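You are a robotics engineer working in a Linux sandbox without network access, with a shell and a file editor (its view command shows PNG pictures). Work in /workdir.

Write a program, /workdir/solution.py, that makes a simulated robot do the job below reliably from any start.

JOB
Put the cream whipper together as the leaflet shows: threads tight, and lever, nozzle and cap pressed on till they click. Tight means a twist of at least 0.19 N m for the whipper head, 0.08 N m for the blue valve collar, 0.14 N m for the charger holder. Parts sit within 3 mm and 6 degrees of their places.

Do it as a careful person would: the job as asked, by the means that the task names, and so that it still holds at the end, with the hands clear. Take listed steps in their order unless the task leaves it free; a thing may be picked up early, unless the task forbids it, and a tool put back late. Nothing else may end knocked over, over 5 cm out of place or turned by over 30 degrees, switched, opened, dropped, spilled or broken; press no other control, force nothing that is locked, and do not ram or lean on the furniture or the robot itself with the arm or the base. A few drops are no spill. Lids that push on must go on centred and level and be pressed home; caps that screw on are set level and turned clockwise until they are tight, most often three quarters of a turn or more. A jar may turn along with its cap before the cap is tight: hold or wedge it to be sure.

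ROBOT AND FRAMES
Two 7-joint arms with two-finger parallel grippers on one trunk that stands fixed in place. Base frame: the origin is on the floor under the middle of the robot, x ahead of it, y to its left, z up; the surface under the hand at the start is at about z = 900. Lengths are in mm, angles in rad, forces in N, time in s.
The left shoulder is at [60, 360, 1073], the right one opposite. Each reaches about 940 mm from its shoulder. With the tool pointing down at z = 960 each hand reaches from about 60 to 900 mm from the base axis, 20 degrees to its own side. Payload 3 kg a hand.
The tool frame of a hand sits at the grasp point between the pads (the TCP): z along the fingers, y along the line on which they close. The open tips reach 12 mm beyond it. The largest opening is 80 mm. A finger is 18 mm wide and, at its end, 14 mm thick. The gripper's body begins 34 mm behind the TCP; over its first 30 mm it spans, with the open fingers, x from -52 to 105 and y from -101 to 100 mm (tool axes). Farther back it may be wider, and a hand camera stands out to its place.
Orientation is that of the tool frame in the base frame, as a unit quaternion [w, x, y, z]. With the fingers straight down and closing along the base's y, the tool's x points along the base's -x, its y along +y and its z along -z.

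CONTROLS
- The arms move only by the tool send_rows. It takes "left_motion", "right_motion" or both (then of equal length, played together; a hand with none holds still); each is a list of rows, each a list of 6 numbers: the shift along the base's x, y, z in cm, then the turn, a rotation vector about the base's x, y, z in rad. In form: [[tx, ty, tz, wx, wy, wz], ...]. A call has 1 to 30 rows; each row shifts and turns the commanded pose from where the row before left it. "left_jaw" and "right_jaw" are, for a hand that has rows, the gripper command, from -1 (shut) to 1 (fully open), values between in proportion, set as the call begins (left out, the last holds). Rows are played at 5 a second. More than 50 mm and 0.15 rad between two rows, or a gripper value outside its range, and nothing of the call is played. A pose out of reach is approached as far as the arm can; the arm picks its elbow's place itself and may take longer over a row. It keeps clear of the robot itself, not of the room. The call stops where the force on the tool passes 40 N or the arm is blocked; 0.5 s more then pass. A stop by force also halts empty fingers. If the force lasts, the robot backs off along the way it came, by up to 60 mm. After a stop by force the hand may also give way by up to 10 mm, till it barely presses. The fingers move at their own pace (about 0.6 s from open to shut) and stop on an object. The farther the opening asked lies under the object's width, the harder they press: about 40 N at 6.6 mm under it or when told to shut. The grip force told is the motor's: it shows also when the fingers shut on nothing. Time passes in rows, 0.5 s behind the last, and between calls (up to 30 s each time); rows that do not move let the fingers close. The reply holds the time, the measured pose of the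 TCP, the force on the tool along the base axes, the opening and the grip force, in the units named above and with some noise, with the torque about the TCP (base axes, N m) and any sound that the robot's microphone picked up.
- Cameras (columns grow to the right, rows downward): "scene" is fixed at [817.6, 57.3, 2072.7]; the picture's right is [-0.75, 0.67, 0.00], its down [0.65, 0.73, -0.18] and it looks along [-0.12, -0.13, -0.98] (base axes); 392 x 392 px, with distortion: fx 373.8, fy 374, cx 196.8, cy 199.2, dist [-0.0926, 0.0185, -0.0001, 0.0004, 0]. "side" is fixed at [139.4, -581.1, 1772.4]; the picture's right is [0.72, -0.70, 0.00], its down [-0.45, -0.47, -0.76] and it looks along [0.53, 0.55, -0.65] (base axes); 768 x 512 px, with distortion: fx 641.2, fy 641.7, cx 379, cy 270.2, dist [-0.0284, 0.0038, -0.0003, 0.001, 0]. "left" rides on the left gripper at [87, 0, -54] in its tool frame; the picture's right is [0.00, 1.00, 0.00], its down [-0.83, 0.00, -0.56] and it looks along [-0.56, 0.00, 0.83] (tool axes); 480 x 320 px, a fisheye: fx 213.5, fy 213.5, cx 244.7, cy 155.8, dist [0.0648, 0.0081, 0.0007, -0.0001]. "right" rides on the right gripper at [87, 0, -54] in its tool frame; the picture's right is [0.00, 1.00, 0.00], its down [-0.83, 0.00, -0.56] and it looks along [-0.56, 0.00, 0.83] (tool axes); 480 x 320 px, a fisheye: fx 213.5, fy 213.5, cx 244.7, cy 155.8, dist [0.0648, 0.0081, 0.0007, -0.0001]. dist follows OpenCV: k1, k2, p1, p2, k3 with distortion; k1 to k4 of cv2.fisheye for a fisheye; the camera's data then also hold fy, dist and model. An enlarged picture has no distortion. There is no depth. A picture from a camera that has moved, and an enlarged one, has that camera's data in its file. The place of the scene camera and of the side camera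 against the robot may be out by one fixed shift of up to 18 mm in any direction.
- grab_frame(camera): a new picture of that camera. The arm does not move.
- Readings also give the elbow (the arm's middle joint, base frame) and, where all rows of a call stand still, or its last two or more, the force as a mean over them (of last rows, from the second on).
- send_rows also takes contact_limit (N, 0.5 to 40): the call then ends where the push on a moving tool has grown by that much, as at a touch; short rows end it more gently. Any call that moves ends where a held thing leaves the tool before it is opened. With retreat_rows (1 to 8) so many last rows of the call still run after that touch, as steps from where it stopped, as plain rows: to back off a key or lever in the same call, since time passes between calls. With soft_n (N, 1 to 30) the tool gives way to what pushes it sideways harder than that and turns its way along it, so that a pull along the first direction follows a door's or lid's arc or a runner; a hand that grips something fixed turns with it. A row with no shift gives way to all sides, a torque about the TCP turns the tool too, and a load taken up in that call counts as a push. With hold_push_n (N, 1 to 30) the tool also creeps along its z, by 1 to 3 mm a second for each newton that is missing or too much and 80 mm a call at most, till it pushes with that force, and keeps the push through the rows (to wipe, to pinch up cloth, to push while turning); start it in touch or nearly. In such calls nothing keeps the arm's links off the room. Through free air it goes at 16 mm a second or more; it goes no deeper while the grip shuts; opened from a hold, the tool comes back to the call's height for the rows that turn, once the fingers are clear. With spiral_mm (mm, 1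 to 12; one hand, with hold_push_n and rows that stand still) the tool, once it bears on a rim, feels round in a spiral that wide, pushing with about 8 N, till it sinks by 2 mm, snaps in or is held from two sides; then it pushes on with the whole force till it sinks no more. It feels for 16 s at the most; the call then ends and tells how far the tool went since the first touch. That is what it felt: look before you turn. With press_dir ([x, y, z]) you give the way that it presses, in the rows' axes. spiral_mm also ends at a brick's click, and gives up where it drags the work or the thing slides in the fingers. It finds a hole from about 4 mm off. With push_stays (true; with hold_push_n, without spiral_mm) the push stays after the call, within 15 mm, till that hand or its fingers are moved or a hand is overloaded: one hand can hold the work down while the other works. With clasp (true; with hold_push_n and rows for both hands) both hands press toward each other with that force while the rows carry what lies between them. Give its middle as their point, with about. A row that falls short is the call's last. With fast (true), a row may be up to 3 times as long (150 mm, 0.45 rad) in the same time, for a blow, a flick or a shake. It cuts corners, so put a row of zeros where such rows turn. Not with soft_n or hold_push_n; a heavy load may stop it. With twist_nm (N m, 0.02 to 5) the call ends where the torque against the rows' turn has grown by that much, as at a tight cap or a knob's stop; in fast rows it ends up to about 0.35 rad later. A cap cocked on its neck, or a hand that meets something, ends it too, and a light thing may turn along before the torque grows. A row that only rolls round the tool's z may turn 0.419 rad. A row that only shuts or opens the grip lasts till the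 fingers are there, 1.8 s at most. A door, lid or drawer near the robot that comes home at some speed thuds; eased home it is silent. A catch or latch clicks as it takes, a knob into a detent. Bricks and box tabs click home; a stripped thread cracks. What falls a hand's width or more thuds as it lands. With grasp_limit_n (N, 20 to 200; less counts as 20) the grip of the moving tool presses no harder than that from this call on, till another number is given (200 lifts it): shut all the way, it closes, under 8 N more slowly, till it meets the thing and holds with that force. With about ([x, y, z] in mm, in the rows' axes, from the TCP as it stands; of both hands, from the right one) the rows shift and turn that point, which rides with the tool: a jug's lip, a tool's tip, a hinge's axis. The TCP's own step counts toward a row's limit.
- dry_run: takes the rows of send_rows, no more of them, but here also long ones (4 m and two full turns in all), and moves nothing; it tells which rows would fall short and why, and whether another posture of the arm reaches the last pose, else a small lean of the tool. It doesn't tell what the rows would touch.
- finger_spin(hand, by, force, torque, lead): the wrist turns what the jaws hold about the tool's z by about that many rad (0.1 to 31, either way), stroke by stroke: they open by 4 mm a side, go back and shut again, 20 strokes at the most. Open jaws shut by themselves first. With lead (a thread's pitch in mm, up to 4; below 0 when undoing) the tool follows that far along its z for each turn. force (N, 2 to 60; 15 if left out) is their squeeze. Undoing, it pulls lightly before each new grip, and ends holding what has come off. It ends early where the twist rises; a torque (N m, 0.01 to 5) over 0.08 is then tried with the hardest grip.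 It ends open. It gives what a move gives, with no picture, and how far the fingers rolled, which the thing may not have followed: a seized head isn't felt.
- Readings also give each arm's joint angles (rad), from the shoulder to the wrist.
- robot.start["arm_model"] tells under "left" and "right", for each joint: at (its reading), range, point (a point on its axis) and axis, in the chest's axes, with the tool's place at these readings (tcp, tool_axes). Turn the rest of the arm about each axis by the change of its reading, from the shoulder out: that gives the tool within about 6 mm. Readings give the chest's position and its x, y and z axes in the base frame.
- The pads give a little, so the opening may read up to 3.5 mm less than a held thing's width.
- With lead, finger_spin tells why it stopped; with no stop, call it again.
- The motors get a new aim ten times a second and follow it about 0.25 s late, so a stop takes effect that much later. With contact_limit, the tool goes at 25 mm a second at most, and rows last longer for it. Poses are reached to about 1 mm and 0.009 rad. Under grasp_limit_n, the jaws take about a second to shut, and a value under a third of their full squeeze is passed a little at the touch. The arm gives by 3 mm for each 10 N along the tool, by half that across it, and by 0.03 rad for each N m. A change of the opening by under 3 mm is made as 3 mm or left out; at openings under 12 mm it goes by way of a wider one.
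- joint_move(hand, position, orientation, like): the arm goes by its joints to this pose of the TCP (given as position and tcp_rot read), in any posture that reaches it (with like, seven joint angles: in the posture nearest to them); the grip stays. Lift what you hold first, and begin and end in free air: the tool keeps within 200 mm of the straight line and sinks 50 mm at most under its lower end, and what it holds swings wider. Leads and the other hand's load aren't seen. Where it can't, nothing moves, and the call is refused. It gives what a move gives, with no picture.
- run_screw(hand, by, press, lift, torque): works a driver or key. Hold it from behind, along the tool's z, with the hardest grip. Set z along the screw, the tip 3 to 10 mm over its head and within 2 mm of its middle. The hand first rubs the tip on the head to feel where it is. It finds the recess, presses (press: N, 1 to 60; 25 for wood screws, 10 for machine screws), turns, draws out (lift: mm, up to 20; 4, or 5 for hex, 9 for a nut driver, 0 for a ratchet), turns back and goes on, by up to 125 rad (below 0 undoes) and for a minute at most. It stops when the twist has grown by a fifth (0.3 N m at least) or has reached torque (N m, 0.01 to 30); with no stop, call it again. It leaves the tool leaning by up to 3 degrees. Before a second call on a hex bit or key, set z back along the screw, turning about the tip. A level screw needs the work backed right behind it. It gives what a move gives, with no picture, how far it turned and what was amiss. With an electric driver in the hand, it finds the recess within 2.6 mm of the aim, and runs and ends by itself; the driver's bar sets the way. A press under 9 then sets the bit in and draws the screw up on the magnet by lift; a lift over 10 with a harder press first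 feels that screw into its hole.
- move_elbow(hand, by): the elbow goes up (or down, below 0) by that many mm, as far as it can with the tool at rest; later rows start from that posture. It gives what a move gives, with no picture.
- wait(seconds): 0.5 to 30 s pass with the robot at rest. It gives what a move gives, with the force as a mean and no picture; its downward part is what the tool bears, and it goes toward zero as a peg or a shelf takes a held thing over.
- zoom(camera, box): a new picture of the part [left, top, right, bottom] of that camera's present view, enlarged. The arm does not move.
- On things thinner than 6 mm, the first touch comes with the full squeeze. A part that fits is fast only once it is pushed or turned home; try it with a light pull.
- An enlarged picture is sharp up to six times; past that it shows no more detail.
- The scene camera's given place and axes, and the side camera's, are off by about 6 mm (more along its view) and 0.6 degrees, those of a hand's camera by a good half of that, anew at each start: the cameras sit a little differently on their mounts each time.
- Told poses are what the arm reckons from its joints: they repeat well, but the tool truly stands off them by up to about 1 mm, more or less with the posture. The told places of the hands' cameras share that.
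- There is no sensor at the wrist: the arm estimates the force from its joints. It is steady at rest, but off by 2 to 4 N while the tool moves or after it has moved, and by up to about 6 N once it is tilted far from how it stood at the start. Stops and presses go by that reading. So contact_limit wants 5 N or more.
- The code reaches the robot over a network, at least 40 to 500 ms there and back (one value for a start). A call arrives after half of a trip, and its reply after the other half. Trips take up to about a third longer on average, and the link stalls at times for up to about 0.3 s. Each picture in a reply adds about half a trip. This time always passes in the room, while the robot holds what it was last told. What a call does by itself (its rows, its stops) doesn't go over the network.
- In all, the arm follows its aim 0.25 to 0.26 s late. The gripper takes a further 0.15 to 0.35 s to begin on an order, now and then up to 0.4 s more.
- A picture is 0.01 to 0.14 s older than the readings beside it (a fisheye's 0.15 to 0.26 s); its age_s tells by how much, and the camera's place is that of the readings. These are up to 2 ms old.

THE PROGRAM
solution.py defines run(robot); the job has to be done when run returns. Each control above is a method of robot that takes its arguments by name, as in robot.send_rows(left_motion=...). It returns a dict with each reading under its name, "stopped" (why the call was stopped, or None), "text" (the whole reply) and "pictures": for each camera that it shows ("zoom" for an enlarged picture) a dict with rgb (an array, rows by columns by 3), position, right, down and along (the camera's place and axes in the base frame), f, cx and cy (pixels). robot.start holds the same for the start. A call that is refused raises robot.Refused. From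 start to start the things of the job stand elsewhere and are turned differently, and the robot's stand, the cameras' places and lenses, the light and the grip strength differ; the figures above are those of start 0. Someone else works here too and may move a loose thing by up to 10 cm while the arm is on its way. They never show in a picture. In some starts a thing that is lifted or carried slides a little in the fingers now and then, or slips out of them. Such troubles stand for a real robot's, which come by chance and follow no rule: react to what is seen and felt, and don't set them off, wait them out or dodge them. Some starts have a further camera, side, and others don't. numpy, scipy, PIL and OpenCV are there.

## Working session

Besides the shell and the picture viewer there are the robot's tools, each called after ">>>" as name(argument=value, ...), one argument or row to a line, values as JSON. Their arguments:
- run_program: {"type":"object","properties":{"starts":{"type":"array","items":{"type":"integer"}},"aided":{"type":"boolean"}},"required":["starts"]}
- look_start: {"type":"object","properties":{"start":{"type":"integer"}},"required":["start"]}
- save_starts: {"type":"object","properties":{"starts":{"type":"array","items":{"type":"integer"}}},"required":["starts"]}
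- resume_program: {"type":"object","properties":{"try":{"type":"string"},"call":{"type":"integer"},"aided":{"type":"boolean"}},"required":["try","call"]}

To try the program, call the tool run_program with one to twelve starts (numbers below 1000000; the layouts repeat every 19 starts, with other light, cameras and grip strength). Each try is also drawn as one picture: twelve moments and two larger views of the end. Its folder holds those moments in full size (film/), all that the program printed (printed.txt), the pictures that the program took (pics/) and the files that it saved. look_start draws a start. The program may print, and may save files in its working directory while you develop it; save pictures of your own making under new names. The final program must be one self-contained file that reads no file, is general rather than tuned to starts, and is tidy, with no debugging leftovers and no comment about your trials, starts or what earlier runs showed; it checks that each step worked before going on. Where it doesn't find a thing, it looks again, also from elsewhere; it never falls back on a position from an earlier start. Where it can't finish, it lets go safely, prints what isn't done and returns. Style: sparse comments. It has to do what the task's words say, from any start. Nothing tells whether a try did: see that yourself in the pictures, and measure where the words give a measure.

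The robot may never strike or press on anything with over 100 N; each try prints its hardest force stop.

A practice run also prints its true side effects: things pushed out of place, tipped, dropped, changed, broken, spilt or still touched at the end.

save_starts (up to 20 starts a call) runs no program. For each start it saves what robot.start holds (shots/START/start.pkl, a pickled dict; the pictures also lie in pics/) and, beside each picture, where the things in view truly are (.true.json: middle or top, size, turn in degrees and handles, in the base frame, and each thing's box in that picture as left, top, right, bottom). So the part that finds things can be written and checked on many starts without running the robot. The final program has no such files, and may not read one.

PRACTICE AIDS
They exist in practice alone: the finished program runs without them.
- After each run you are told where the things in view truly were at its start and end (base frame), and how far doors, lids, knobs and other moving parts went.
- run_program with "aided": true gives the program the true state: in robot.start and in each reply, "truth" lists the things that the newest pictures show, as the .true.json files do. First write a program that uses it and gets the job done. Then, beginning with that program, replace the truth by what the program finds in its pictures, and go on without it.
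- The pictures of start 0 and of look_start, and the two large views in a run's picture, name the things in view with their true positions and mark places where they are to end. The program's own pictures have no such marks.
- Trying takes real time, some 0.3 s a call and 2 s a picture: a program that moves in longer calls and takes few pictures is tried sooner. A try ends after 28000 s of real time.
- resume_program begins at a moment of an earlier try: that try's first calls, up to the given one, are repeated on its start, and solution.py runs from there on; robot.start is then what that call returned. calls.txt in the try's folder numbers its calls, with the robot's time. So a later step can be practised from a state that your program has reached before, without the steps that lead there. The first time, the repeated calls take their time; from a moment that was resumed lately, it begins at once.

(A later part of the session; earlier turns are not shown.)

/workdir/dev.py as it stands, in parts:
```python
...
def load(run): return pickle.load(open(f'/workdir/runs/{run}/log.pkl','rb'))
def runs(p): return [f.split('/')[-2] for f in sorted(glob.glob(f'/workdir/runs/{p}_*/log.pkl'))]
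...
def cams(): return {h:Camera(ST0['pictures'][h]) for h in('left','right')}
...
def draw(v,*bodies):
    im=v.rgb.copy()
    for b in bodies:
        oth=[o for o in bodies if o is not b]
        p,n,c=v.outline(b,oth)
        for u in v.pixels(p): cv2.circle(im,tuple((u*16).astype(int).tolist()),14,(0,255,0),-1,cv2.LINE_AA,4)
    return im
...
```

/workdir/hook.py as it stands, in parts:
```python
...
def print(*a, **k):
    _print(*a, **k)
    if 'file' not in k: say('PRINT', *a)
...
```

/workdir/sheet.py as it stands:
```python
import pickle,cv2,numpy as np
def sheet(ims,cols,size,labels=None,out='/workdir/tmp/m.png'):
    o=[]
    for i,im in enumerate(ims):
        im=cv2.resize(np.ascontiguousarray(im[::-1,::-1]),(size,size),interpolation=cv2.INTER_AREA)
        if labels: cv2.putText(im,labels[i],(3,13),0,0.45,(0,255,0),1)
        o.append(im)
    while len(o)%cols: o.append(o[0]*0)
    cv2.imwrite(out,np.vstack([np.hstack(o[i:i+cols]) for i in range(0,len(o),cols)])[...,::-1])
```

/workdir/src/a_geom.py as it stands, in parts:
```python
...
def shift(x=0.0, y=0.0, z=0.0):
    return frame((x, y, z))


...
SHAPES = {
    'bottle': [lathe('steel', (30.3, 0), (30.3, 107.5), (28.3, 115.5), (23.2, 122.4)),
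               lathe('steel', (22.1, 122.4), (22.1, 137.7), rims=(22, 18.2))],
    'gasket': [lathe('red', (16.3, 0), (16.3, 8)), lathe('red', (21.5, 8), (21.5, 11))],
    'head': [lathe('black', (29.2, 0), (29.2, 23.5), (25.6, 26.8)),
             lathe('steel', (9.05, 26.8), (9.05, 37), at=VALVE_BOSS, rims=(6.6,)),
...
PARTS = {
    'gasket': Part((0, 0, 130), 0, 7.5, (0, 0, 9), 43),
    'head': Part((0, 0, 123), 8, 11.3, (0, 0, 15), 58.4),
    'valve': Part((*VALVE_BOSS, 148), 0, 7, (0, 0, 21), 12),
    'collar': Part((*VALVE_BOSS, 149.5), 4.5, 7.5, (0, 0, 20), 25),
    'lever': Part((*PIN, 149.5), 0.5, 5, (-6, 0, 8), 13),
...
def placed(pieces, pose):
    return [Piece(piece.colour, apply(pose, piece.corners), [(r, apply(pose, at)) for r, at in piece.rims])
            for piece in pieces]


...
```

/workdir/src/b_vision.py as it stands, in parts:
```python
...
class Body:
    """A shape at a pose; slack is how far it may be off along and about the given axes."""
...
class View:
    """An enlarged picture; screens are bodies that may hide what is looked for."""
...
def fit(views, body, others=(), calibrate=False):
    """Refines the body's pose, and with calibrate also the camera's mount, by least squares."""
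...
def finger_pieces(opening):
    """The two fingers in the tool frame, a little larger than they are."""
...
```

>>> run_program(
  starts=[19,20,21,23,25,27,29,37],
  aided=true,
)

```text
start 19: the program ran to its end; ended at 679 s after 372 calls; force stops 0; side effects: none; picture: runs/013_start19/film.png
truly, at the start (base frame, mm): whipper bottle middle [660.0, 40.0, 1033.0], turned -90.0 degrees; red gasket middle [600.0, 190.0, 969.0], turned -90.0 degrees; brass valve middle [600.0, 310.0, 977.0], turned -90.0 degrees; cream charger middle [745.0, -110.0, 997.0], turned -90.0 degrees; whipper head middle [730.0, 195.0, 982.0], turned -90.0 degrees; blue valve collar middle [730.0, 320.0, 983.0], turned -90.0 degrees; blue lever middle [601.0, -100.0, 972.0], turned -90.0 degrees; charger holder middle [745.0, -200.0, 1000.0], turned -90.0 degrees; white nozzle middle [615.0, -200.0, 986.0], turned -90.0 degrees; red nozzle cap middle [675.0, -280.0, 972.0], turned -90.0 degrees; kitchen scale tare button middle [664.0, 465.0, 919.0], slid to -0.0 (shut 0.0, open 2.0)
truly, at the end (base frame, mm): whipper bottle middle [588.0, -1.0, 1033.0], turned -100.0 degrees; red gasket middle [588.0, -1.0, 1099.0], turned -97.0 degrees; brass valve middle [586.0, -17.0, 1125.0], turned -111.0 degrees; cream charger middle [590.0, 14.0, 1145.0], turned -53.0 degrees; whipper head middle [588.0, -1.0, 1106.0], turned 83.0 degrees; blue valve collar middle [586.0, -17.0, 1132.0], turned -82.0 degrees; blue lever middle [626.0, -6.0, 1121.0], turned 82.0 degrees; charger holder middle [590.0, 14.0, 1149.0], turned -84.0 degrees; white nozzle middle [586.0, -17.0, 1163.0], turned -8.0 degrees; red nozzle cap middle [586.0, -17.0, 1185.0], turned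 -23.0 degrees; kitchen scale tare button middle [664.0, 465.0, 919.0], slid to -0.0 (shut 0.0, open 2.0)
truly, parts that move: kitchen scale tare button slides from 0 (shut) to 2 (open) mm: -0 at the start, -0 to -0 on the way, -0 at the end; dial turns from 0 (shut) to 355 (open) degrees: 0 at the start, 0 to 0 on the way, 0 at the end
gasket: in place (+0.5 mm)
head: screwed on, twist 0.39 N m (+0.9 mm)
valve: in place (+0.7 mm)
collar: screwed on, twist 0.35 N m (+0.2 mm)
lever: clicked on (-0.8 mm)
charger: in place (+0.0 mm)
holder: screwed on, twist 0.38 N m (-0.5 mm)
nozzle: clicked on (-0.4 mm)
cap: clicked on (-0.4 mm)
The whipper is assembled.

start 20: the program ran to its end; ended at 734 s after 370 calls; force stops 0; side effects: none; picture: runs/013_start20/film.png
truly, at the start (base frame, mm): whipper bottle middle [660.0, -60.0, 1033.0], turned -90.0 degrees; red gasket middle [600.0, 90.0, 969.0], turned -90.0 degrees; brass valve middle [600.0, 210.0, 977.0], turned -90.0 degrees; cream charger middle [745.0, -210.0, 997.0], turned -90.0 degrees; whipper head middle [730.0, 95.0, 982.0], turned -90.0 degrees; blue valve collar middle [730.0, 220.0, 983.0], turned -90.0 degrees; blue lever middle [601.0, -200.0, 972.0], turned -90.0 degrees; charger holder middle [745.0, -300.0, 1000.0], turned -90.0 degrees; white nozzle middle [615.0, -300.0, 986.0], turned -90.0 degrees; red nozzle cap middle [675.0, -380.0, 972.0], turned -90.0 degrees
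truly, at the end (base frame, mm): whipper bottle middle [583.0, -22.0, 1033.0], turned -100.0 degrees; red gasket middle [583.0, -22.0, 1099.0], turned -103.0 degrees; brass valve middle [580.0, -37.0, 1125.0], turned -85.0 degrees; cream charger middle [586.0, -7.0, 1145.0], turned -57.0 degrees; whipper head middle [583.0, -22.0, 1106.0], turned 79.0 degrees; blue valve collar middle [580.0, -37.0, 1132.0], turned -70.0 degrees; blue lever middle [620.0, -29.0, 1121.0], turned 78.0 degrees; charger holder middle [586.0, -7.0, 1149.0], turned -87.0 degrees; white nozzle middle [580.0, -37.0, 1163.0], turned 22.0 degrees; red nozzle cap middle [580.0, -37.0, 1185.0], turned -27.0 degrees; silicone spatula middle [590.0, 620.0, 906.0], turned -90.0 degrees
truly, parts that move: dial turns from 0 (shut) to 355 (open) degrees: 0 at the start, 0 to 0 on the way, 0 at the end; kitchen scale tare button slides from 0 (shut) to 2 (open) mm: -0 at the start, -0 to -0 on the way, -0 at the end
gasket: in place (+0.5 mm)
head: screwed on, twist 0.68 N m (+0.8 mm)
valve: in place (+0.5 mm)
collar: screwed on, twist 0.06 N m (+0.2 mm)
lever: clicked on (-0.4 mm)
charger: in place (+0.4 mm)
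holder: screwed on, twist 0.55 N m (-0.0 mm)
nozzle: it slipped out of the fingers
nozzle: clicked on (-0.0 mm)
cap: clicked on (+0.1 mm)
The whipper is assembled.

start 21: the program ran to its end; ended at 695 s after 365 calls; force stops 0; side effects: none; picture: runs/013_start21/film.png
truly, at the start (base frame, mm): whipper bottle middle [660.0, -10.0, 1033.0], turned -90.0 degrees; red gasket middle [600.0, 140.0, 969.0], turned -90.0 degrees; brass valve middle [600.0, 260.0, 977.0], turned -90.0 degrees; cream charger middle [745.0, -160.0, 997.0], turned -90.0 degrees; whipper head middle [730.0, 145.0, 982.0], turned -90.0 degrees; blue valve collar middle [730.0, 270.0, 983.0], turned -90.0 degrees; blue lever middle [601.0, -150.0, 972.0], turned -90.0 degrees; charger holder middle [745.0, -250.0, 1000.0], turned -90.0 degrees; white nozzle middle [615.0, -250.0, 986.0], turned -90.0 degrees; red nozzle cap middle [675.0, -330.0, 972.0], turned -90.0 degrees; kitchen scale tare button middle [664.0, 415.0, 919.0], slid to -0.0 (shut 0.0, open 2.0); kitchen scale middle [750.0, 470.0, 909.0], turned -90.0 degrees
truly, at the end (base frame, mm): whipper bottle middle [579.0, 0.0, 1033.0], turned -100.0 degrees; red gasket middle [579.0, 0.0, 1099.0], turned -96.0 degrees; brass valve middle [577.0, -15.0, 1125.0], turned -82.0 degrees; cream charger middle [581.0, 15.0, 1145.0], turned -55.0 degrees; whipper head middle [579.0, 0.0, 1106.0], turned 82.0 degrees; blue valve collar middle [577.0, -15.0, 1132.0], turned -108.0 degrees; blue lever middle [617.0, -5.0, 1121.0], turned 81.0 degrees; charger holder middle [581.0, 15.0, 1149.0], turned -84.0 degrees; white nozzle middle [577.0, -15.0, 1163.0], turned -9.0 degrees; red nozzle cap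 middle [577.0, -15.0, 1185.0], turned -24.0 degrees; kitchen scale tare button middle [664.0, 415.0, 919.0], slid to -0.0 (shut 0.0, open 2.0)
truly, parts that move: kitchen scale tare button slides from 0 (shut) to 2 (open) mm: -0 at the start, -0 to -0 on the way, -0 at the end; dial turns from 0 (shut) to 355 (open) degrees: 0 at the start, 0 to 0 on the way, 0 at the end
gasket: in place (+0.2 mm)
head: screwed on, twist 0.53 N m (+0.4 mm)
valve: in place (+0.4 mm)
collar: screwed on, twist 0.37 N m (-0.0 mm)
lever: clicked on (-0.9 mm)
charger: in place (+0.2 mm)
holder: screwed on, twist 0.58 N m (-0.3 mm)
nozzle: clicked on (-0.2 mm)
cap: clicked on (-0.4 mm)
The whipper is assembled.

start 23: the program ran to its end; ended at 254 s after 145 calls; force stops 1, the hardest at 40 N; side effects: whipper gasket is still touched; picture: runs/013_start23/film.png
truly, at the start (base frame, mm): whipper bottle middle [710.0, -160.0, 1033.0], turned -90.0 degrees; red gasket middle [650.0, -10.0, 969.0], turned -90.0 degrees; brass valve middle [650.0, 110.0, 977.0], turned -90.0 degrees; cream charger middle [795.0, -310.0, 997.0], turned -90.0 degrees; whipper head middle [780.0, -5.0, 982.0], turned -90.0 degrees; blue valve collar middle [780.0, 120.0, 983.0], turned -90.0 degrees; blue lever middle [651.0, -300.0, 972.0], turned -90.0 degrees; charger holder middle [795.0, -400.0, 1000.0], turned -90.0 degrees; white nozzle middle [665.0, -400.0, 986.0], turned -90.0 degrees; red nozzle cap middle [725.0, -480.0, 972.0], turned -90.0 degrees
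truly, at the end (base frame, mm): whipper bottle middle [710.0, -160.0, 1033.0], turned -90.0 degrees; red gasket middle [430.0, 399.0, 1252.0], turned 71.0 degrees; brass valve middle [650.0, 110.0, 977.0], turned -90.0 degrees; cream charger middle [795.0, -310.0, 997.0], turned -90.0 degrees; whipper head middle [780.0, -5.0, 982.0], turned -90.0 degrees; blue valve collar middle [780.0, 120.0, 983.0], turned -90.0 degrees; blue lever middle [651.0, -300.0, 972.0], turned -90.0 degrees; charger holder middle [795.0, -400.0, 1000.0], turned -90.0 degrees; white nozzle middle [665.0, -400.0, 986.0], turned -90.0 degrees; red nozzle cap middle [725.0, -480.0, 972.0], turned -90.0 degrees; silicone spatula middle [640.0, 520.0, 906.0], turned -90.0 degrees
truly, parts that move: kitchen scale tare button slides from 0 (shut) to 2 (open) mm: -0 at the start, -0 to -0 on the way, -0 at the end; dial turns from 0 (shut) to 355 (open) degrees: 0 at the start, 0 to 0 on the way, 0 at the end
gasket: there is no room to grip it
gasket: the hand has no room to set it on
gasket: the hand has no room to set it on
gasket: the hand has no room to set it on
gasket: the hand has no room to set it on
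gasket: the fingers met something on the way to it
gasket: the hand has no room to set it on
gasket: the hand has no room to set it on
Not fitted: gasket, head, valve, collar, lever, charger, holder, nozzle, cap.

start 25: the program ran to its end; ended at 862 s after 355 calls; force stops 0; side effects: none; picture: runs/013_start25/film.png
truly, at the start (base frame, mm): whipper bottle middle [660.0, -60.0, 1033.0], turned -90.0 degrees; red gasket middle [600.0, 90.0, 969.0], turned -90.0 degrees; brass valve middle [600.0, 210.0, 977.0], turned -90.0 degrees; cream charger middle [745.0, -210.0, 997.0], turned -90.0 degrees; whipper head middle [730.0, 95.0, 982.0], turned -90.0 degrees; blue valve collar middle [730.0, 220.0, 983.0], turned -90.0 degrees; blue lever middle [601.0, -200.0, 972.0], turned -90.0 degrees; charger holder middle [745.0, -300.0, 1000.0], turned -90.0 degrees; white nozzle middle [615.0, -300.0, 986.0], turned -90.0 degrees; red nozzle cap middle [675.0, -380.0, 972.0], turned -90.0 degrees
truly, at the end (base frame, mm): whipper bottle middle [570.0, -35.0, 1033.0], turned -99.0 degrees; red gasket middle [570.0, -34.0, 1099.0], turned -9.0 degrees; cream charger middle [572.0, -20.0, 1145.0], turned -55.0 degrees; whipper head middle [570.0, -35.0, 1106.0], turned 82.0 degrees; blue valve collar middle [568.0, -50.0, 1132.0], turned -83.0 degrees; blue lever middle [608.0, -40.0, 1121.0], turned 81.0 degrees; charger holder middle [572.0, -20.0, 1149.0], turned -84.0 degrees; white nozzle middle [568.0, -50.0, 1163.0], turned -9.0 degrees; red nozzle cap middle [568.0, -50.0, 1185.0], turned -24.0 degrees; silicone spatula middle [590.0, 620.0, 906.0], turned -90.0 degrees
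truly, parts that move: dial turns from 0 (shut) to 355 (open) degrees: 0 at the start, 0 to 0 on the way, 0 at the end; kitchen scale tare button slides from 0 (shut) to 2 (open) mm: -0 at the start, -0 to -0 on the way, -0 at the end
gasket: in place (+0.4 mm)
head: screwed on, twist 0.51 N m (+0.7 mm)
valve: in place (+0.4 mm)
collar: screwed on, twist 0.19 N m (-0.0 mm)
lever: clicked on (-0.0 mm)
charger: in place (+0.8 mm)
holder: screwed on, twist 0.49 N m (+0.4 mm)
nozzle: clicked on (+0.4 mm)
cap: clicked on (+0.3 mm)
The whipper is assembled.

start 27: the program ran to its end; ended at 353 s after 210 calls; force stops 0; side effects: none; picture: runs/013_start27/film.png
truly, at the start (base frame, mm): whipper bottle middle [660.0, -160.0, 1033.0], turned -90.0 degrees; red gasket middle [600.0, -10.0, 969.0], turned -90.0 degrees; brass valve middle [600.0, 110.0, 977.0], turned -90.0 degrees; cream charger middle [745.0, -310.0, 997.0], turned -90.0 degrees; whipper head middle [730.0, -5.0, 982.0], turned -90.0 degrees; blue valve collar middle [730.0, 120.0, 983.0], turned -90.0 degrees; blue lever middle [601.0, -300.0, 972.0], turned -90.0 degrees; charger holder middle [745.0, -400.0, 1000.0], turned -90.0 degrees; white nozzle middle [615.0, -400.0, 986.0], turned -90.0 degrees; red nozzle cap middle [675.0, -480.0, 972.0], turned -90.0 degrees; pastry board middle [685.0, -160.0, 938.0], turned -90.0 degrees
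truly, at the end (base frame, mm): whipper bottle middle [660.0, -160.0, 1033.0], turned -90.0 degrees; red gasket middle [600.0, -10.0, 969.0], turned -90.0 degrees; brass valve middle [600.0, 110.0, 977.0], turned -90.0 degrees; cream charger middle [745.0, -310.0, 997.0], turned -90.0 degrees; whipper head middle [730.0, -5.0, 982.0], turned -90.0 degrees; blue valve collar middle [730.0, 120.0, 983.0], turned -90.0 degrees; blue lever middle [601.0, -300.0, 972.0], turned -90.0 degrees; charger holder middle [745.0, -400.0, 1000.0], turned -90.0 degrees; white nozzle middle [615.0, -400.0, 986.0], turned -90.0 degrees; red nozzle cap middle [675.0, -480.0, 972.0], turned -90.0 degrees; pastry board middle [685.0, -160.0, 938.0], turned -90.0 degrees; lid middle [960.0, -150.0, 944.0], turned -82.0 degrees; cream cheese tub middle [960.0, -150.0, 923.0], turned -82.0 degrees; silicone spatula middle [590.0, 520.0, 906.0], turned -90.0 degrees; dial middle [890.0, 150.0, 948.0], turned to 0.0 degrees (shut 0.0, open 355.0); lid middle [1050.0, 20.0, 1020.0], turned -100.0 degrees
truly, parts that move: dial turns from 0 (shut) to 355 (open) degrees: 0 at the start, 0 to 0 on the way, 0 at the end; kitchen scale tare button slides from 0 (shut) to 2 (open) mm: -0 at the start, -0 to -0 on the way, -0 at the end
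gasket: the bottle is not where it stood
gasket: the bottle is not where it stood
gasket: the bottle is not where it stood
gasket: the bottle is not where it stood
gasket: the bottle is not where it stood
gasket: the bottle is not where it stood
gasket: the bottle is not where it stood
gasket: the bottle is not where it stood
Not fitted: gasket, head, valve, collar, lever, charger, holder, nozzle, cap.

start 29: the program ran to its end; ended at 863 s after 381 calls; force stops 0; side effects: none; picture: runs/013_start29/film.png
truly, at the start (base frame, mm): whipper bottle middle [710.0, -10.0, 1033.0], turned -90.0 degrees; red gasket middle [650.0, 140.0, 969.0], turned -90.0 degrees; brass valve middle [650.0, 260.0, 977.0], turned -90.0 degrees; cream charger middle [795.0, -160.0, 997.0], turned -90.0 degrees; whipper head middle [780.0, 145.0, 982.0], turned -90.0 degrees; blue valve collar middle [780.0, 270.0, 983.0], turned -90.0 degrees; blue lever middle [651.0, -150.0, 972.0], turned -90.0 degrees; charger holder middle [795.0, -250.0, 1000.0], turned -90.0 degrees; white nozzle middle [665.0, -250.0, 986.0], turned -90.0 degrees; red nozzle cap middle [725.0, -330.0, 972.0], turned -90.0 degrees
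truly, at the end (base frame, mm): whipper bottle middle [626.0, 30.0, 1033.0], turned -105.0 degrees; red gasket middle [626.0, 30.0, 1099.0], turned -105.0 degrees; brass valve middle [622.0, 15.0, 1125.0], turned -93.0 degrees; cream charger middle [795.0, -160.0, 997.0], turned -90.0 degrees; whipper head middle [626.0, 30.0, 1106.0], turned 72.0 degrees; blue valve collar middle [622.0, 16.0, 1132.0], turned -93.0 degrees; blue lever middle [663.0, 19.0, 1121.0], turned 74.0 degrees; charger holder middle [795.0, -250.0, 1000.0], turned -90.0 degrees; white nozzle middle [665.0, -250.0, 986.0], turned -90.0 degrees; red nozzle cap middle [725.0, -330.0, 972.0], turned -90.0 degrees; kitchen scale tare button middle [714.0, 415.0, 919.0], slid to -0.0 (shut 0.0, open 2.0)
truly, parts that move: kitchen scale tare button slides from 0 (shut) to 2 (open) mm: -0 at the start, -0 to -0 on the way, -0 at the end; dial turns from 0 (shut) to 355 (open) degrees: 0 at the start, 0 to 0 on the way, 0 at the end
gasket: in place (+0.4 mm)
head: screwed on, twist 0.64 N m (+0.6 mm)
valve: in place (+0.5 mm)
collar: screwed on, twist 0.09 N m (-0.0 mm)
lever: clicked on (+0.1 mm)
charger: it is no longer where it was seen
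charger: the fingers did not get it
charger: no hand can grip it where it is
charger: it is no longer where it was seen
charger: it is no longer where it was seen
charger: it is no longer where it was seen
charger: it is no longer where it was seen
charger: it is no longer where it was seen
Not fitted: charger, holder, nozzle, cap.

start 37: the program ran to its end; ended at 701 s after 360 calls; force stops 0; side effects: none; picture: runs/013_start37/film.png
truly, at the start (base frame, mm): whipper bottle middle [660.0, -110.0, 1033.0], turned -90.0 degrees; red gasket middle [600.0, 40.0, 969.0], turned -90.0 degrees; brass valve middle [600.0, 160.0, 977.0], turned -90.0 degrees; cream charger middle [745.0, -260.0, 997.0], turned -90.0 degrees; whipper head middle [730.0, 45.0, 982.0], turned -90.0 degrees; blue valve collar middle [730.0, 170.0, 983.0], turned -90.0 degrees; blue lever middle [601.0, -250.0, 972.0], turned -90.0 degrees; charger holder middle [745.0, -350.0, 1000.0], turned -90.0 degrees; white nozzle middle [615.0, -350.0, 986.0], turned -90.0 degrees; red nozzle cap middle [675.0, -430.0, 972.0], turned -90.0 degrees
truly, at the end (base frame, mm): whipper bottle middle [574.0, -84.0, 1033.0], turned -101.0 degrees; red gasket middle [575.0, -84.0, 1099.0], turned 19.0 degrees; brass valve middle [571.0, -100.0, 1125.0], turned -89.0 degrees; cream charger middle [578.0, -70.0, 1145.0], turned -60.0 degrees; whipper head middle [574.0, -84.0, 1106.0], turned 76.0 degrees; blue valve collar middle [571.0, -99.0, 1132.0], turned -88.0 degrees; blue lever middle [612.0, -94.0, 1121.0], turned 75.0 degrees; charger holder middle [578.0, -70.0, 1149.0], turned -89.0 degrees; white nozzle middle [571.0, -99.0, 1163.0], turned -15.0 degrees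; red nozzle cap middle [571.0, -99.0, 1185.0], turned -30.0 degrees; silicone spatula middle [590.0, 570.0, 906.0], turned -90.0 degrees; kitchen scale tare button middle [664.0, 315.0, 919.0], slid to -0.0 (shut 0.0, open 2.0)
truly, parts that move: kitchen scale tare button slides from 0 (shut) to 2 (open) mm: -0 at the start, -0 to -0 on the way, -0 at the end; dial turns from 0 (shut) to 355 (open) degrees: 0 at the start, 0 to 0 on the way, 0 at the end
gasket: in place (-0.0 mm)
head: screwed on, twist 0.40 N m (+0.3 mm)
valve: in place (+0.2 mm)
collar: screwed on, twist 0.32 N m (-0.3 mm)
lever: clicked on (+0.1 mm)
charger: in place (+1.0 mm)
holder: screwed on, twist 0.51 N m (+0.5 mm)
nozzle: clicked on (+1.1 mm)
cap: clicked on (+0.7 mm)
The whipper is assembled.
```

```bash
cd /workdir; for s in 23 27; do echo == $s; head -24 runs/013_start$s/log.txt | cut -c1-150; done; echo == 29; grep -n "found\|scan" runs/013_start29/log.txt | head -14 | cut -c1-120; grep -A22 "PRINT lever" runs/013_start29/log.txt | cut -c1-150
```

```text
== 23
   0.0 VARIANT full grip
   2.4 scan left [732.   73.6]
   2.4   found gasket q1.00 err [-2.2  2.7  0. ]
   2.4   found collar q1.00 err [-0.4  3.9  0. ]
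   2.4   found head q0.81 err [-1.   2.6  0. ] dyaw -0.1
   2.4   found valve q0.62 err [-2.4  3.8  0. ]
   2.4   found charger q0.41 err [-226.1  225.1    0. ]
  12.3 scan right [ 732. -164.]
  12.3   found lever q1.00 err [-2.  -7.5  0. ] dyaw -0.4
  12.3   found holder q0.98 err [  0.1 -10.4   0. ]
  12.3   found bottle q0.66 err [-0.8 -5.   0. ]
  12.3   found nozzle q0.81 err [-2.5 -9.8  0. ]
  16.9 scan right [ 732.  -401.6]
  16.9   found cap q1.00 err [-0.7 -7.2  0. ]
  27.9 inspect right q0.64 err [-0.1 -0.  -0. ] cam [3.9 1.  3.7 0.3 0.3 0.1]
  41.9 PRINT gasket: there is no room to grip it
  41.9 trouble [ 429.8  400.2 1259.7] | gasket 650,-10,964 y0 t0
  44.2 cleared | gasket 650,-10,964 y0 t0
  46.0 scan left [429.8 400.2]
  46.0   found gasket q1.00 err [-2.3  1.2  0. ]
  46.0 PLAN gasket left yaw -90 lean 18 bottle [ 709.9 -160. ] | bottle 710,-160,964 y0 t0
  67.1 gripped gasket q0.98 err [-0.  -0.1 -0.1] o 27.8 2.9
  70.9 PRINT gasket: the hand has no room to set it on
  70.9 trouble [ 650.4    0.1 1169.4] | gasket 650,-2,1153 y0 t0
== 27
   0.0 VARIANT full grip
   2.0 scan left [676.   70.4]
   2.0   found gasket q1.00 err [1.4 2.3 0. ]
   2.0   found collar q1.00 err [ 0.2 -0.2  0. ]
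   2.0   found head q0.77 err [-0.9  2.1  0. ] dyaw 0.2
   2.0   found bottle q0.68 err [1.1 2.4 0. ]
  11.3 scan right [ 676. -160.]
  11.3   found lever q0.96 err [1.3 3.7 0. ] dyaw -0.4
  11.3   found holder q0.96 err [-2.3  5.5  0. ]
  11.3   found valve q0.74 err [ 3.6 -4.1  0. ]
  11.3   found nozzle q0.75 err [0.2 5.8 0. ]
  11.3   found charger q0.78 err [-1.7  3.1  0. ]
  16.2 scan right [ 676.  -390.4]
  16.2   found cap q0.86 err [-0.2  1.9  0. ]
  26.8 inspect right q0.24 err [1.1 2.4 0. ] cam [0. 0. 0. 0. 0. 0.]
  29.7 scan right [ 661.1 -157.6]
  39.2 inspect right q0.04 err [85.1  2.6  0. ] cam [0. 0. 0. 0. 0. 0.]
  39.2 PRINT gasket: the bottle is not where it stood
  39.2 trouble [ 430.2  400.7 1260.1] | gasket 600,-10,964 y0 t0
  41.7 cleared | gasket 600,-10,964 y0 t0
  43.6 scan left [430.2 400.7]
  49.8 scan left [430.2 400.7]
  55.2 scan left [676.   70.4]
  55.2   found gasket q1.00 err [1.3 2.5 0. ]
== 29
2:   2.6 scan left [728.  217.6]
3:   2.6   found gasket q1.00 err [ 0.7 -2.4  0. ]
4:   2.6   found collar q1.00 err [ 1.1 -3.8  0. ]
5:   2.6   found head q0.81 err [ 0.1 -3.3  0. ] dyaw -0.2
6:   2.6   found bottle q0.60 err [ 0.2 -3.8  0. ]
7:   2.6   found valve q0.70 err [ 0.8 -3.4  0. ]
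8:   2.6   found charger q0.41 err [-222.7  349.5    0. ]
9:  15.6 scan right [728. -14.]
10:  15.6   found lever q0.99 err [-0.5  0.2  0. ] dyaw -0.3
11:  15.6   found holder q0.97 err [-1.   0.4  0. ]
12:  15.6   found cap q0.74 err [-1.2  0.5  0. ]
13:  15.6   found nozzle q0.78 err [-1.   0.6  0. ]
75: 557.5 scan left [572.6 190.3]
76: 562.7 scan left [572.6 190.3]
 500.7 PRINT lever: clicked on (+0.1 mm)
 510.3 inspect right q0.65 err [-0.4 -0.6 -0. ] dyaw 0.0 cam [-0.6  1.9 -2.3  0.2  0.1  0. ]
 527.2 inspect right q0.69 err [-0.1 -0.8 -0. ] dyaw 0.1 cam [-0.7  1.9 -2.4  0.1  0.1  0. ]
 543.1 PLAN charger left yaw -90 lean 0 bottle [626.9  14.2] | bottle 626,14,964 y-15 t0
 548.8 PRINT charger: it is no longer where it was seen
 548.8 trouble [ 572.6  190.3 1056.1] | charger 795,-160,964 y0 t0
 552.6 cleared | charger 795,-160,964 y0 t0
 557.5 scan left [572.6 190.3]
 562.7 scan left [572.6 190.3]
 562.7   found charger q0.46 err [-222.3  473.1    0. ] tilt 89/true 0
 571.5 PLAN charger left yaw -90 lean 42 bottle [627.  30.] | bottle 626,31,964 y-15 t0
 579.4 inspect left q0.68 err [ 0.3 -1.1 -0. ] dyaw 0.2 cam [ 2.  -0.4 -2.9 -0.   0.1 -0. ]
 594.6 PRINT charger: the fingers did not get it
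 594.6 trouble [570.8 297.1 981.2] | charger 795,-160,964 y0 t0
 597.9 cleared | charger 795,-160,964 y0 t0
 603.4 scan left [570.8 297.1]
 608.7 scan left [570.8 297.1]
 608.7   found charger q0.50 err [229.5  75.6 -64. ] tilt 85/true 0
 608.7 PRINT charger: no hand can grip it where it is
 608.7 trouble [ 581.1  357.1 1209.7] | charger 795,-160,964 y0 t0
 619.5 cleared | charger 795,-160,964 y0 t0
 624.1 scan left [581.1 357.1]
 629.4 scan left [581.1 357.1]
```

```bash
cd /workdir && for s in 19 20 21 25 37; do echo == $s; awk '/PLAN/{exit} /found/{printf "%s %s %s%s%s; ", $3,$4,$6,$7,$8} /scan/{printf "[%s] ",$1} /inspect/{print; }' runs/013_start$s/log.txt; done; grep -c VARIANT runs/013_*/log.txt; grep -i crack runs/013_*/log.txt; for s in 19 20 21 25 29 37; do grep "  twist" runs/013_start$s/log.txt | awk '{printf "%s F%s %s; ", $7,$5,$3}'; echo; done
```

```text
== 19
[2.0] gasket q0.99 [7.1-3.7; collar q1.00 [7.4-5.5; head q0.82 [7.4-4.7; valve q0.62 [6.7-5.5; [9.2] lever q1.00 [-0.1-4.10.; holder q0.97 [1.8-6.5; bottle q0.68 [0.9-2.2; charger q0.89 [2.7-5.4; [13.3] cap q1.00 [1.2-4.2; nozzle q0.85 [0.4-2.7;   24.7 inspect right q0.33 err [0.  1.1 0. ] cam [0. 0. 0. 0. 0. 0.]
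== 20
[2.1] gasket q1.00 [2.6-2.3; collar q1.00 [1.6-1.9; head q0.79 [2.5-1.6; bottle q0.66 [4.-2.9; valve q0.61 [1.3-2.9; [11.1] lever q1.00 [0.8-0.9; holder q0.97 [1.4-3.8; nozzle q0.72 [-0.5-2.30.; charger q0.69 [2.4-2.8; [16.1] cap q1.00 [1.5-1.9;   27.7 inspect right q0.68 err [0.  0.4 0. ] cam [-1.  -0.4 -0.1  0.3  0.2  0.2]
== 21
[1.8] gasket q1.00 [0.40.90.; collar q0.99 [-0.8-2.20.; head q0.76 [-1.80.30.; bottle q0.61 [-0.21.70.; valve q0.64 [0.2-2.3; [10.8] lever q0.96 [-3.81.0.; holder q0.96 [-4.71.0.; nozzle q0.74 [-4.61.40.; charger q0.77 [-4.10.20.; [15.1] cap q0.97 [-4.10.60.;   26.3 inspect right q0.64 err [-0.   0.6 -0. ] cam [ 0.8  5.5 -0.7  0.4 -0.  -0. ]
== 25
[2.6] gasket q0.99 [-3.2-4.20.; collar q1.00 [-4.2-5.30.; head q0.74 [-4.5-4.0.; valve q0.62 [-3.7-5.80.; [19.7] lever q0.98 [-3.84.50.; holder q0.97 [-4.25.40.; cap q0.99 [-3.64.30.; bottle q0.76 [-3.54.60.; nozzle q0.69 [-3.84.30.; charger q0.73 [-4.35.20.;   40.6 inspect right q0.73 err [ 0.4  0.2 -0. ] cam [-5.4  2.6 -0.1 -0.3  0.2  0.3]
== 37
[2.6] gasket q0.97 [1.61.90.; collar q1.00 [-0.10.50.; head q0.64 [-0.41.80.; valve q0.60 [0.4-0.4; [12.8] lever q0.97 [-0.20.50.; holder q0.94 [1.-0.6; bottle q0.72 [1.51.60.; nozzle q0.67 [-0.7-0.50.; charger q0.80 [2.1-0.4; [18.3] cap q1.00 [1.0.70.;   29.1 inspect right q0.45 err [ 0.5  0.4 -0. ] cam [-0.3 -1.4  1.9  0.  -0.3 -0.2]
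runs/013_start19/log.txt:0
runs/013_start20/log.txt:1
runs/013_start21/log.txt:1
runs/013_start23/log.txt:1
runs/013_start25/log.txt:0
runs/013_start27/log.txt:1
runs/013_start29/log.txt:1
runs/013_start37/log.txt:0
head F25 0.15; head F25 0.07; head F26 0.39; collar F29 0.21; collar F29 0.35; holder F29 0.38; holder F29 0.34; 
head F41 0.47; head F43 0.68; collar F43 0.06; collar F43 0.03; collar F43 0.06; collar F43 0.02; holder F42 0.45; holder F43 0.55; 
head F45 0.46; head F45 0.53; collar F45 0.37; collar F45 0.36; holder F44 0.43; holder F45 0.58; 
head F22 0.51; head F24 0.31; collar F24 0.17; collar F22 0.19; holder F34 0.49; holder F33 0.42; 
head F26 0.33; head F26 0.64; collar F26 0.09; collar F26 0.04; 
head F19 0.36; head F19 0.40; collar F26 0.28; collar F26 0.32; holder F35 0.50; holder F35 0.51; 
```

```bash
cd /workdir && for s in 20 21 29 19; do echo == $s; grep -A9 "hover collar" runs/013_start$s/log.txt | cut -c1-170 | grep -v "PRINT\|inspect\|PLAN"; done; grep -h heard runs/013_*/log.txt | grep -o "heard: [a-z, ]*" | sort | uniq -c; grep -A6 "lower head" runs/013_start19/log.txt | cut -c1-150; head -3 runs/013_start20/calls.txt | cut -c1-200
```

```text
== 20
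 262.0 hover collar yaw 3 q0.78 whipper err [ 0.1  0.  -0. ] dyaw 0.5 held q0.98 [ 0.1 -0.  26.3] err [-0.5 -0.   0.6]
 269.0     lower/go [ 578.6  -97.1 1144.3] F [-1.1  0.5 -1.1] o 23.2 42.9 | collar 579,-97,1118 y19 t0
 269.0 lower collar True off [-0.4  0.3  4.5] | collar 579,-97,1118 y19 t0
 318.7    twist 0.06 F 43 | collar 579,-97,1113 y19 t0 | bottle 582,-82,964 y-11 t0
 323.5    twist 0.03 F 43 | collar 579,-97,1113 y19 t0 | bottle 582,-82,964 y-11 t0
 328.1    twist 0.06 F 43 | collar 579,-98,1113 y19 t0 | bottle 582,-82,964 y-11 t0
 332.8    twist 0.02 F 43 | collar 579,-98,1113 y19 t0 | bottle 582,-82,964 y-11 t0
 345.9 probe collar 0.2 | collar 579,-97,1113 y19 t0 | bottle 582,-82,964 y-11 t0
== 21
 257.0 hover collar yaw 6 q0.80 whipper err [-0.  -0.2  0. ] dyaw -0.1 held q0.81 [ 0.1  0.  26.3] err [-0.1 -0.7 -0.4]
 263.7     lower/go [ 575.4  -45.3 1144.1] F [-0.2  0.3  0.4] o 23.6 44.9 | collar 575,-45,1118 y-19 t0
 263.7 lower collar True off [-0.2  0.4  4.3] | collar 575,-45,1118 y-19 t0
 311.0    twist 0.37 F 45 | collar 576,-45,1113 y-18 t0 | bottle 578,-30,964 y-11 t0
 315.4    twist 0.36 F 45 | collar 576,-45,1113 y-18 t0 | bottle 578,-30,964 y-11 t0
 327.8 probe collar -0.0 | collar 576,-45,1113 y-18 t0 | bottle 578,-30,964 y-11 t0
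== 29
 317.8 hover collar yaw -3 q0.80 whipper err [ 0.4 -0.6 -0. ] dyaw -0.5 held q0.94 [ 0.3 -0.  26.2] err [-0.7 -0.8  0.1]
 325.9     lower/go [ 622.5  -29.6 1143.9] F [-0.6  0.  -0.2] o 23.9 26.0 | collar 622,-29,1118 y-4 t0
 325.9 lower collar True off [-0.2 -0.1  4.2] | collar 622,-29,1118 y-4 t0
 377.8    twist 0.09 F 26 | collar 623,-29,1113 y-3 t0 | bottle 627,-14,964 y-15 t0
 382.5    twist 0.04 F 26 | collar 623,-29,1113 y-3 t0 | bottle 627,-14,964 y-15 t0
 396.8 probe collar -0.0 | collar 623,-29,1113 y-3 t0 | bottle 627,-14,964 y-15 t0
== 19
 242.8 hover collar yaw 6 q0.76 whipper err [-0.4  0.  -0. ] dyaw 0.2 held q0.81 [ 0.3 -0.  26.6] err [-0.5  0.  -0.3]
 249.1     lower/go [ 582.8   -1.6 1144.4] F [-1.3 -0.1  0.4] o 23.7 29.1 | collar 583,-1,1118 y7 t0
 249.1 lower collar True off [-0.6 -0.1  4.3] | collar 583,-1,1118 y7 t0
 294.8    twist 0.21 F 29 | collar 583,-1,1113 y7 t0 | bottle 585,14,964 y-12 t0
 298.7    twist 0.35 F 29 | collar 583,-1,1113 y7 t0 | bottle 585,14,964 y-12 t0
 310.9 probe collar 0.2 | collar 583,-1,1113 y7 t0 | bottle 585,14,964 y-12 t0
     16 heard: snap
 108.3 lower head True off [ 0. -0.  8.] | head 587,14,1095 y4 t0
 158.6    twist 0.15 F 25 | head 586,14,1087 y174 t0 | bottle 586,14,964 y-10 t0
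 162.6    twist 0.07 F 25 | head 586,14,1087 y172 t0 | bottle 586,14,964 y-12 t0
 167.0    twist 0.39 F 26 | head 586,14,1087 y171 t0 | bottle 586,14,964 y-13 t0
 179.0 probe head 0.9 | head 586,14,1087 y171 t0 | bottle 586,14,964 y-13 t0
 179.0 PRINT head: screwed on, twist 0.39 N m (+0.9 mm)
 186.1 inspect left q0.79 err [-0.3 -0.1 -0. ] dyaw -0.0 cam [ 3.6 -2.6 -6.3  0.5  0.1 -0. ]
1 2.1 s send_rows
2 2.3 s zoom
3 2.7 s zoom
```

```bash
cd /workdir && export PYTHONPATH=.:$PYTHONPATH OMP_NUM_THREADS=1 OPENBLAS_NUM_THREADS=1 && cat >> dev.py <<'E'
def hv(e,cam=None):
    """view from a hook entry, with the camera as it was then"""
    p=dict(e['pic']); p['rgb']=cv2.imdecode(p['rgb'],1)
    if cam is None: cam=cams()[e['hand']]; cam.error,cam.weight=e['error'],e['weight']
    v=View(p,cam,np.array(e['p'])); v.rgb=p['rgb']; v.screens=[Body(finger_pieces(e['o']),v.tool)]; return v
def asm(done): return SHAPES['bottle']+[p for n in done for p in placed(SHAPES[n],shift(*PARTS[n].seat))]
def tagged(L,*tags): return [e for e in L if all(t in e['tag'] for t in tags)]
E
cat > tmp/b.py <<'E'
from dev import *
ims=[];lab=[]
for r in runs('013'):
    E=tagged(load(r),'inspect')[:2]; V=[hv(E[0])]; V.append(hv(E[1],V[0].camera))
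    b=fit(V,Body(SHAPES['bottle'],E[0]['whipper'],(6,6,0,0,0,4)),calibrate=True); print(r,'%.2f'%b.quality,V[0].camera.error*np.repeat([1,57],3),[e['error']*np.repeat([1,57],3) for e in load(r) if e['hand']=='right'][-1])
    if r[9:] in('27','19','37'):
        ims+=[draw(v,b) for v in V]; lab+=[r]*2
sheet(ims[::2]+ims[1::2],3,420,lab[::2]*2)
E
python tmp/b.py
```

```text
013_start19 0.33 [0. 0. 0. 0. 0. 0.] [ 2.7  -1.16  2.94  0.14  0.05 -0.03]
013_start20 0.68 [-1.05 -0.4  -0.11  0.34  0.24  0.19] [-1.09 -0.13 -0.4   0.34  0.25  0.18]
013_start21 0.64 [ 0.78  5.45 -0.68  0.42 -0.02 -0.01] [ 0.55  4.95 -1.57  0.2  -0.03 -0.01]
013_start23 0.64 [3.91 1.   3.69 0.31 0.31 0.08] [0. 0. 0. 0. 0. 0.]
013_start25 0.73 [-5.43  2.57 -0.08 -0.31  0.21  0.29] [-5.69  2.68 -0.48 -0.37  0.24  0.27]
013_start27 0.24 [0. 0. 0. 0. 0. 0.] [0. 0. 0. 0. 0. 0.]
013_start29 0.63 [-0.71  1.94 -2.06  0.19  0.05  0.03] [-0.71  1.91 -2.44  0.13  0.06  0.02]
013_start37 0.45 [-0.34 -1.41  1.9   0.01 -0.33 -0.19] [-0.62 -1.42  3.16  0.05 -0.23 -0.15]
```

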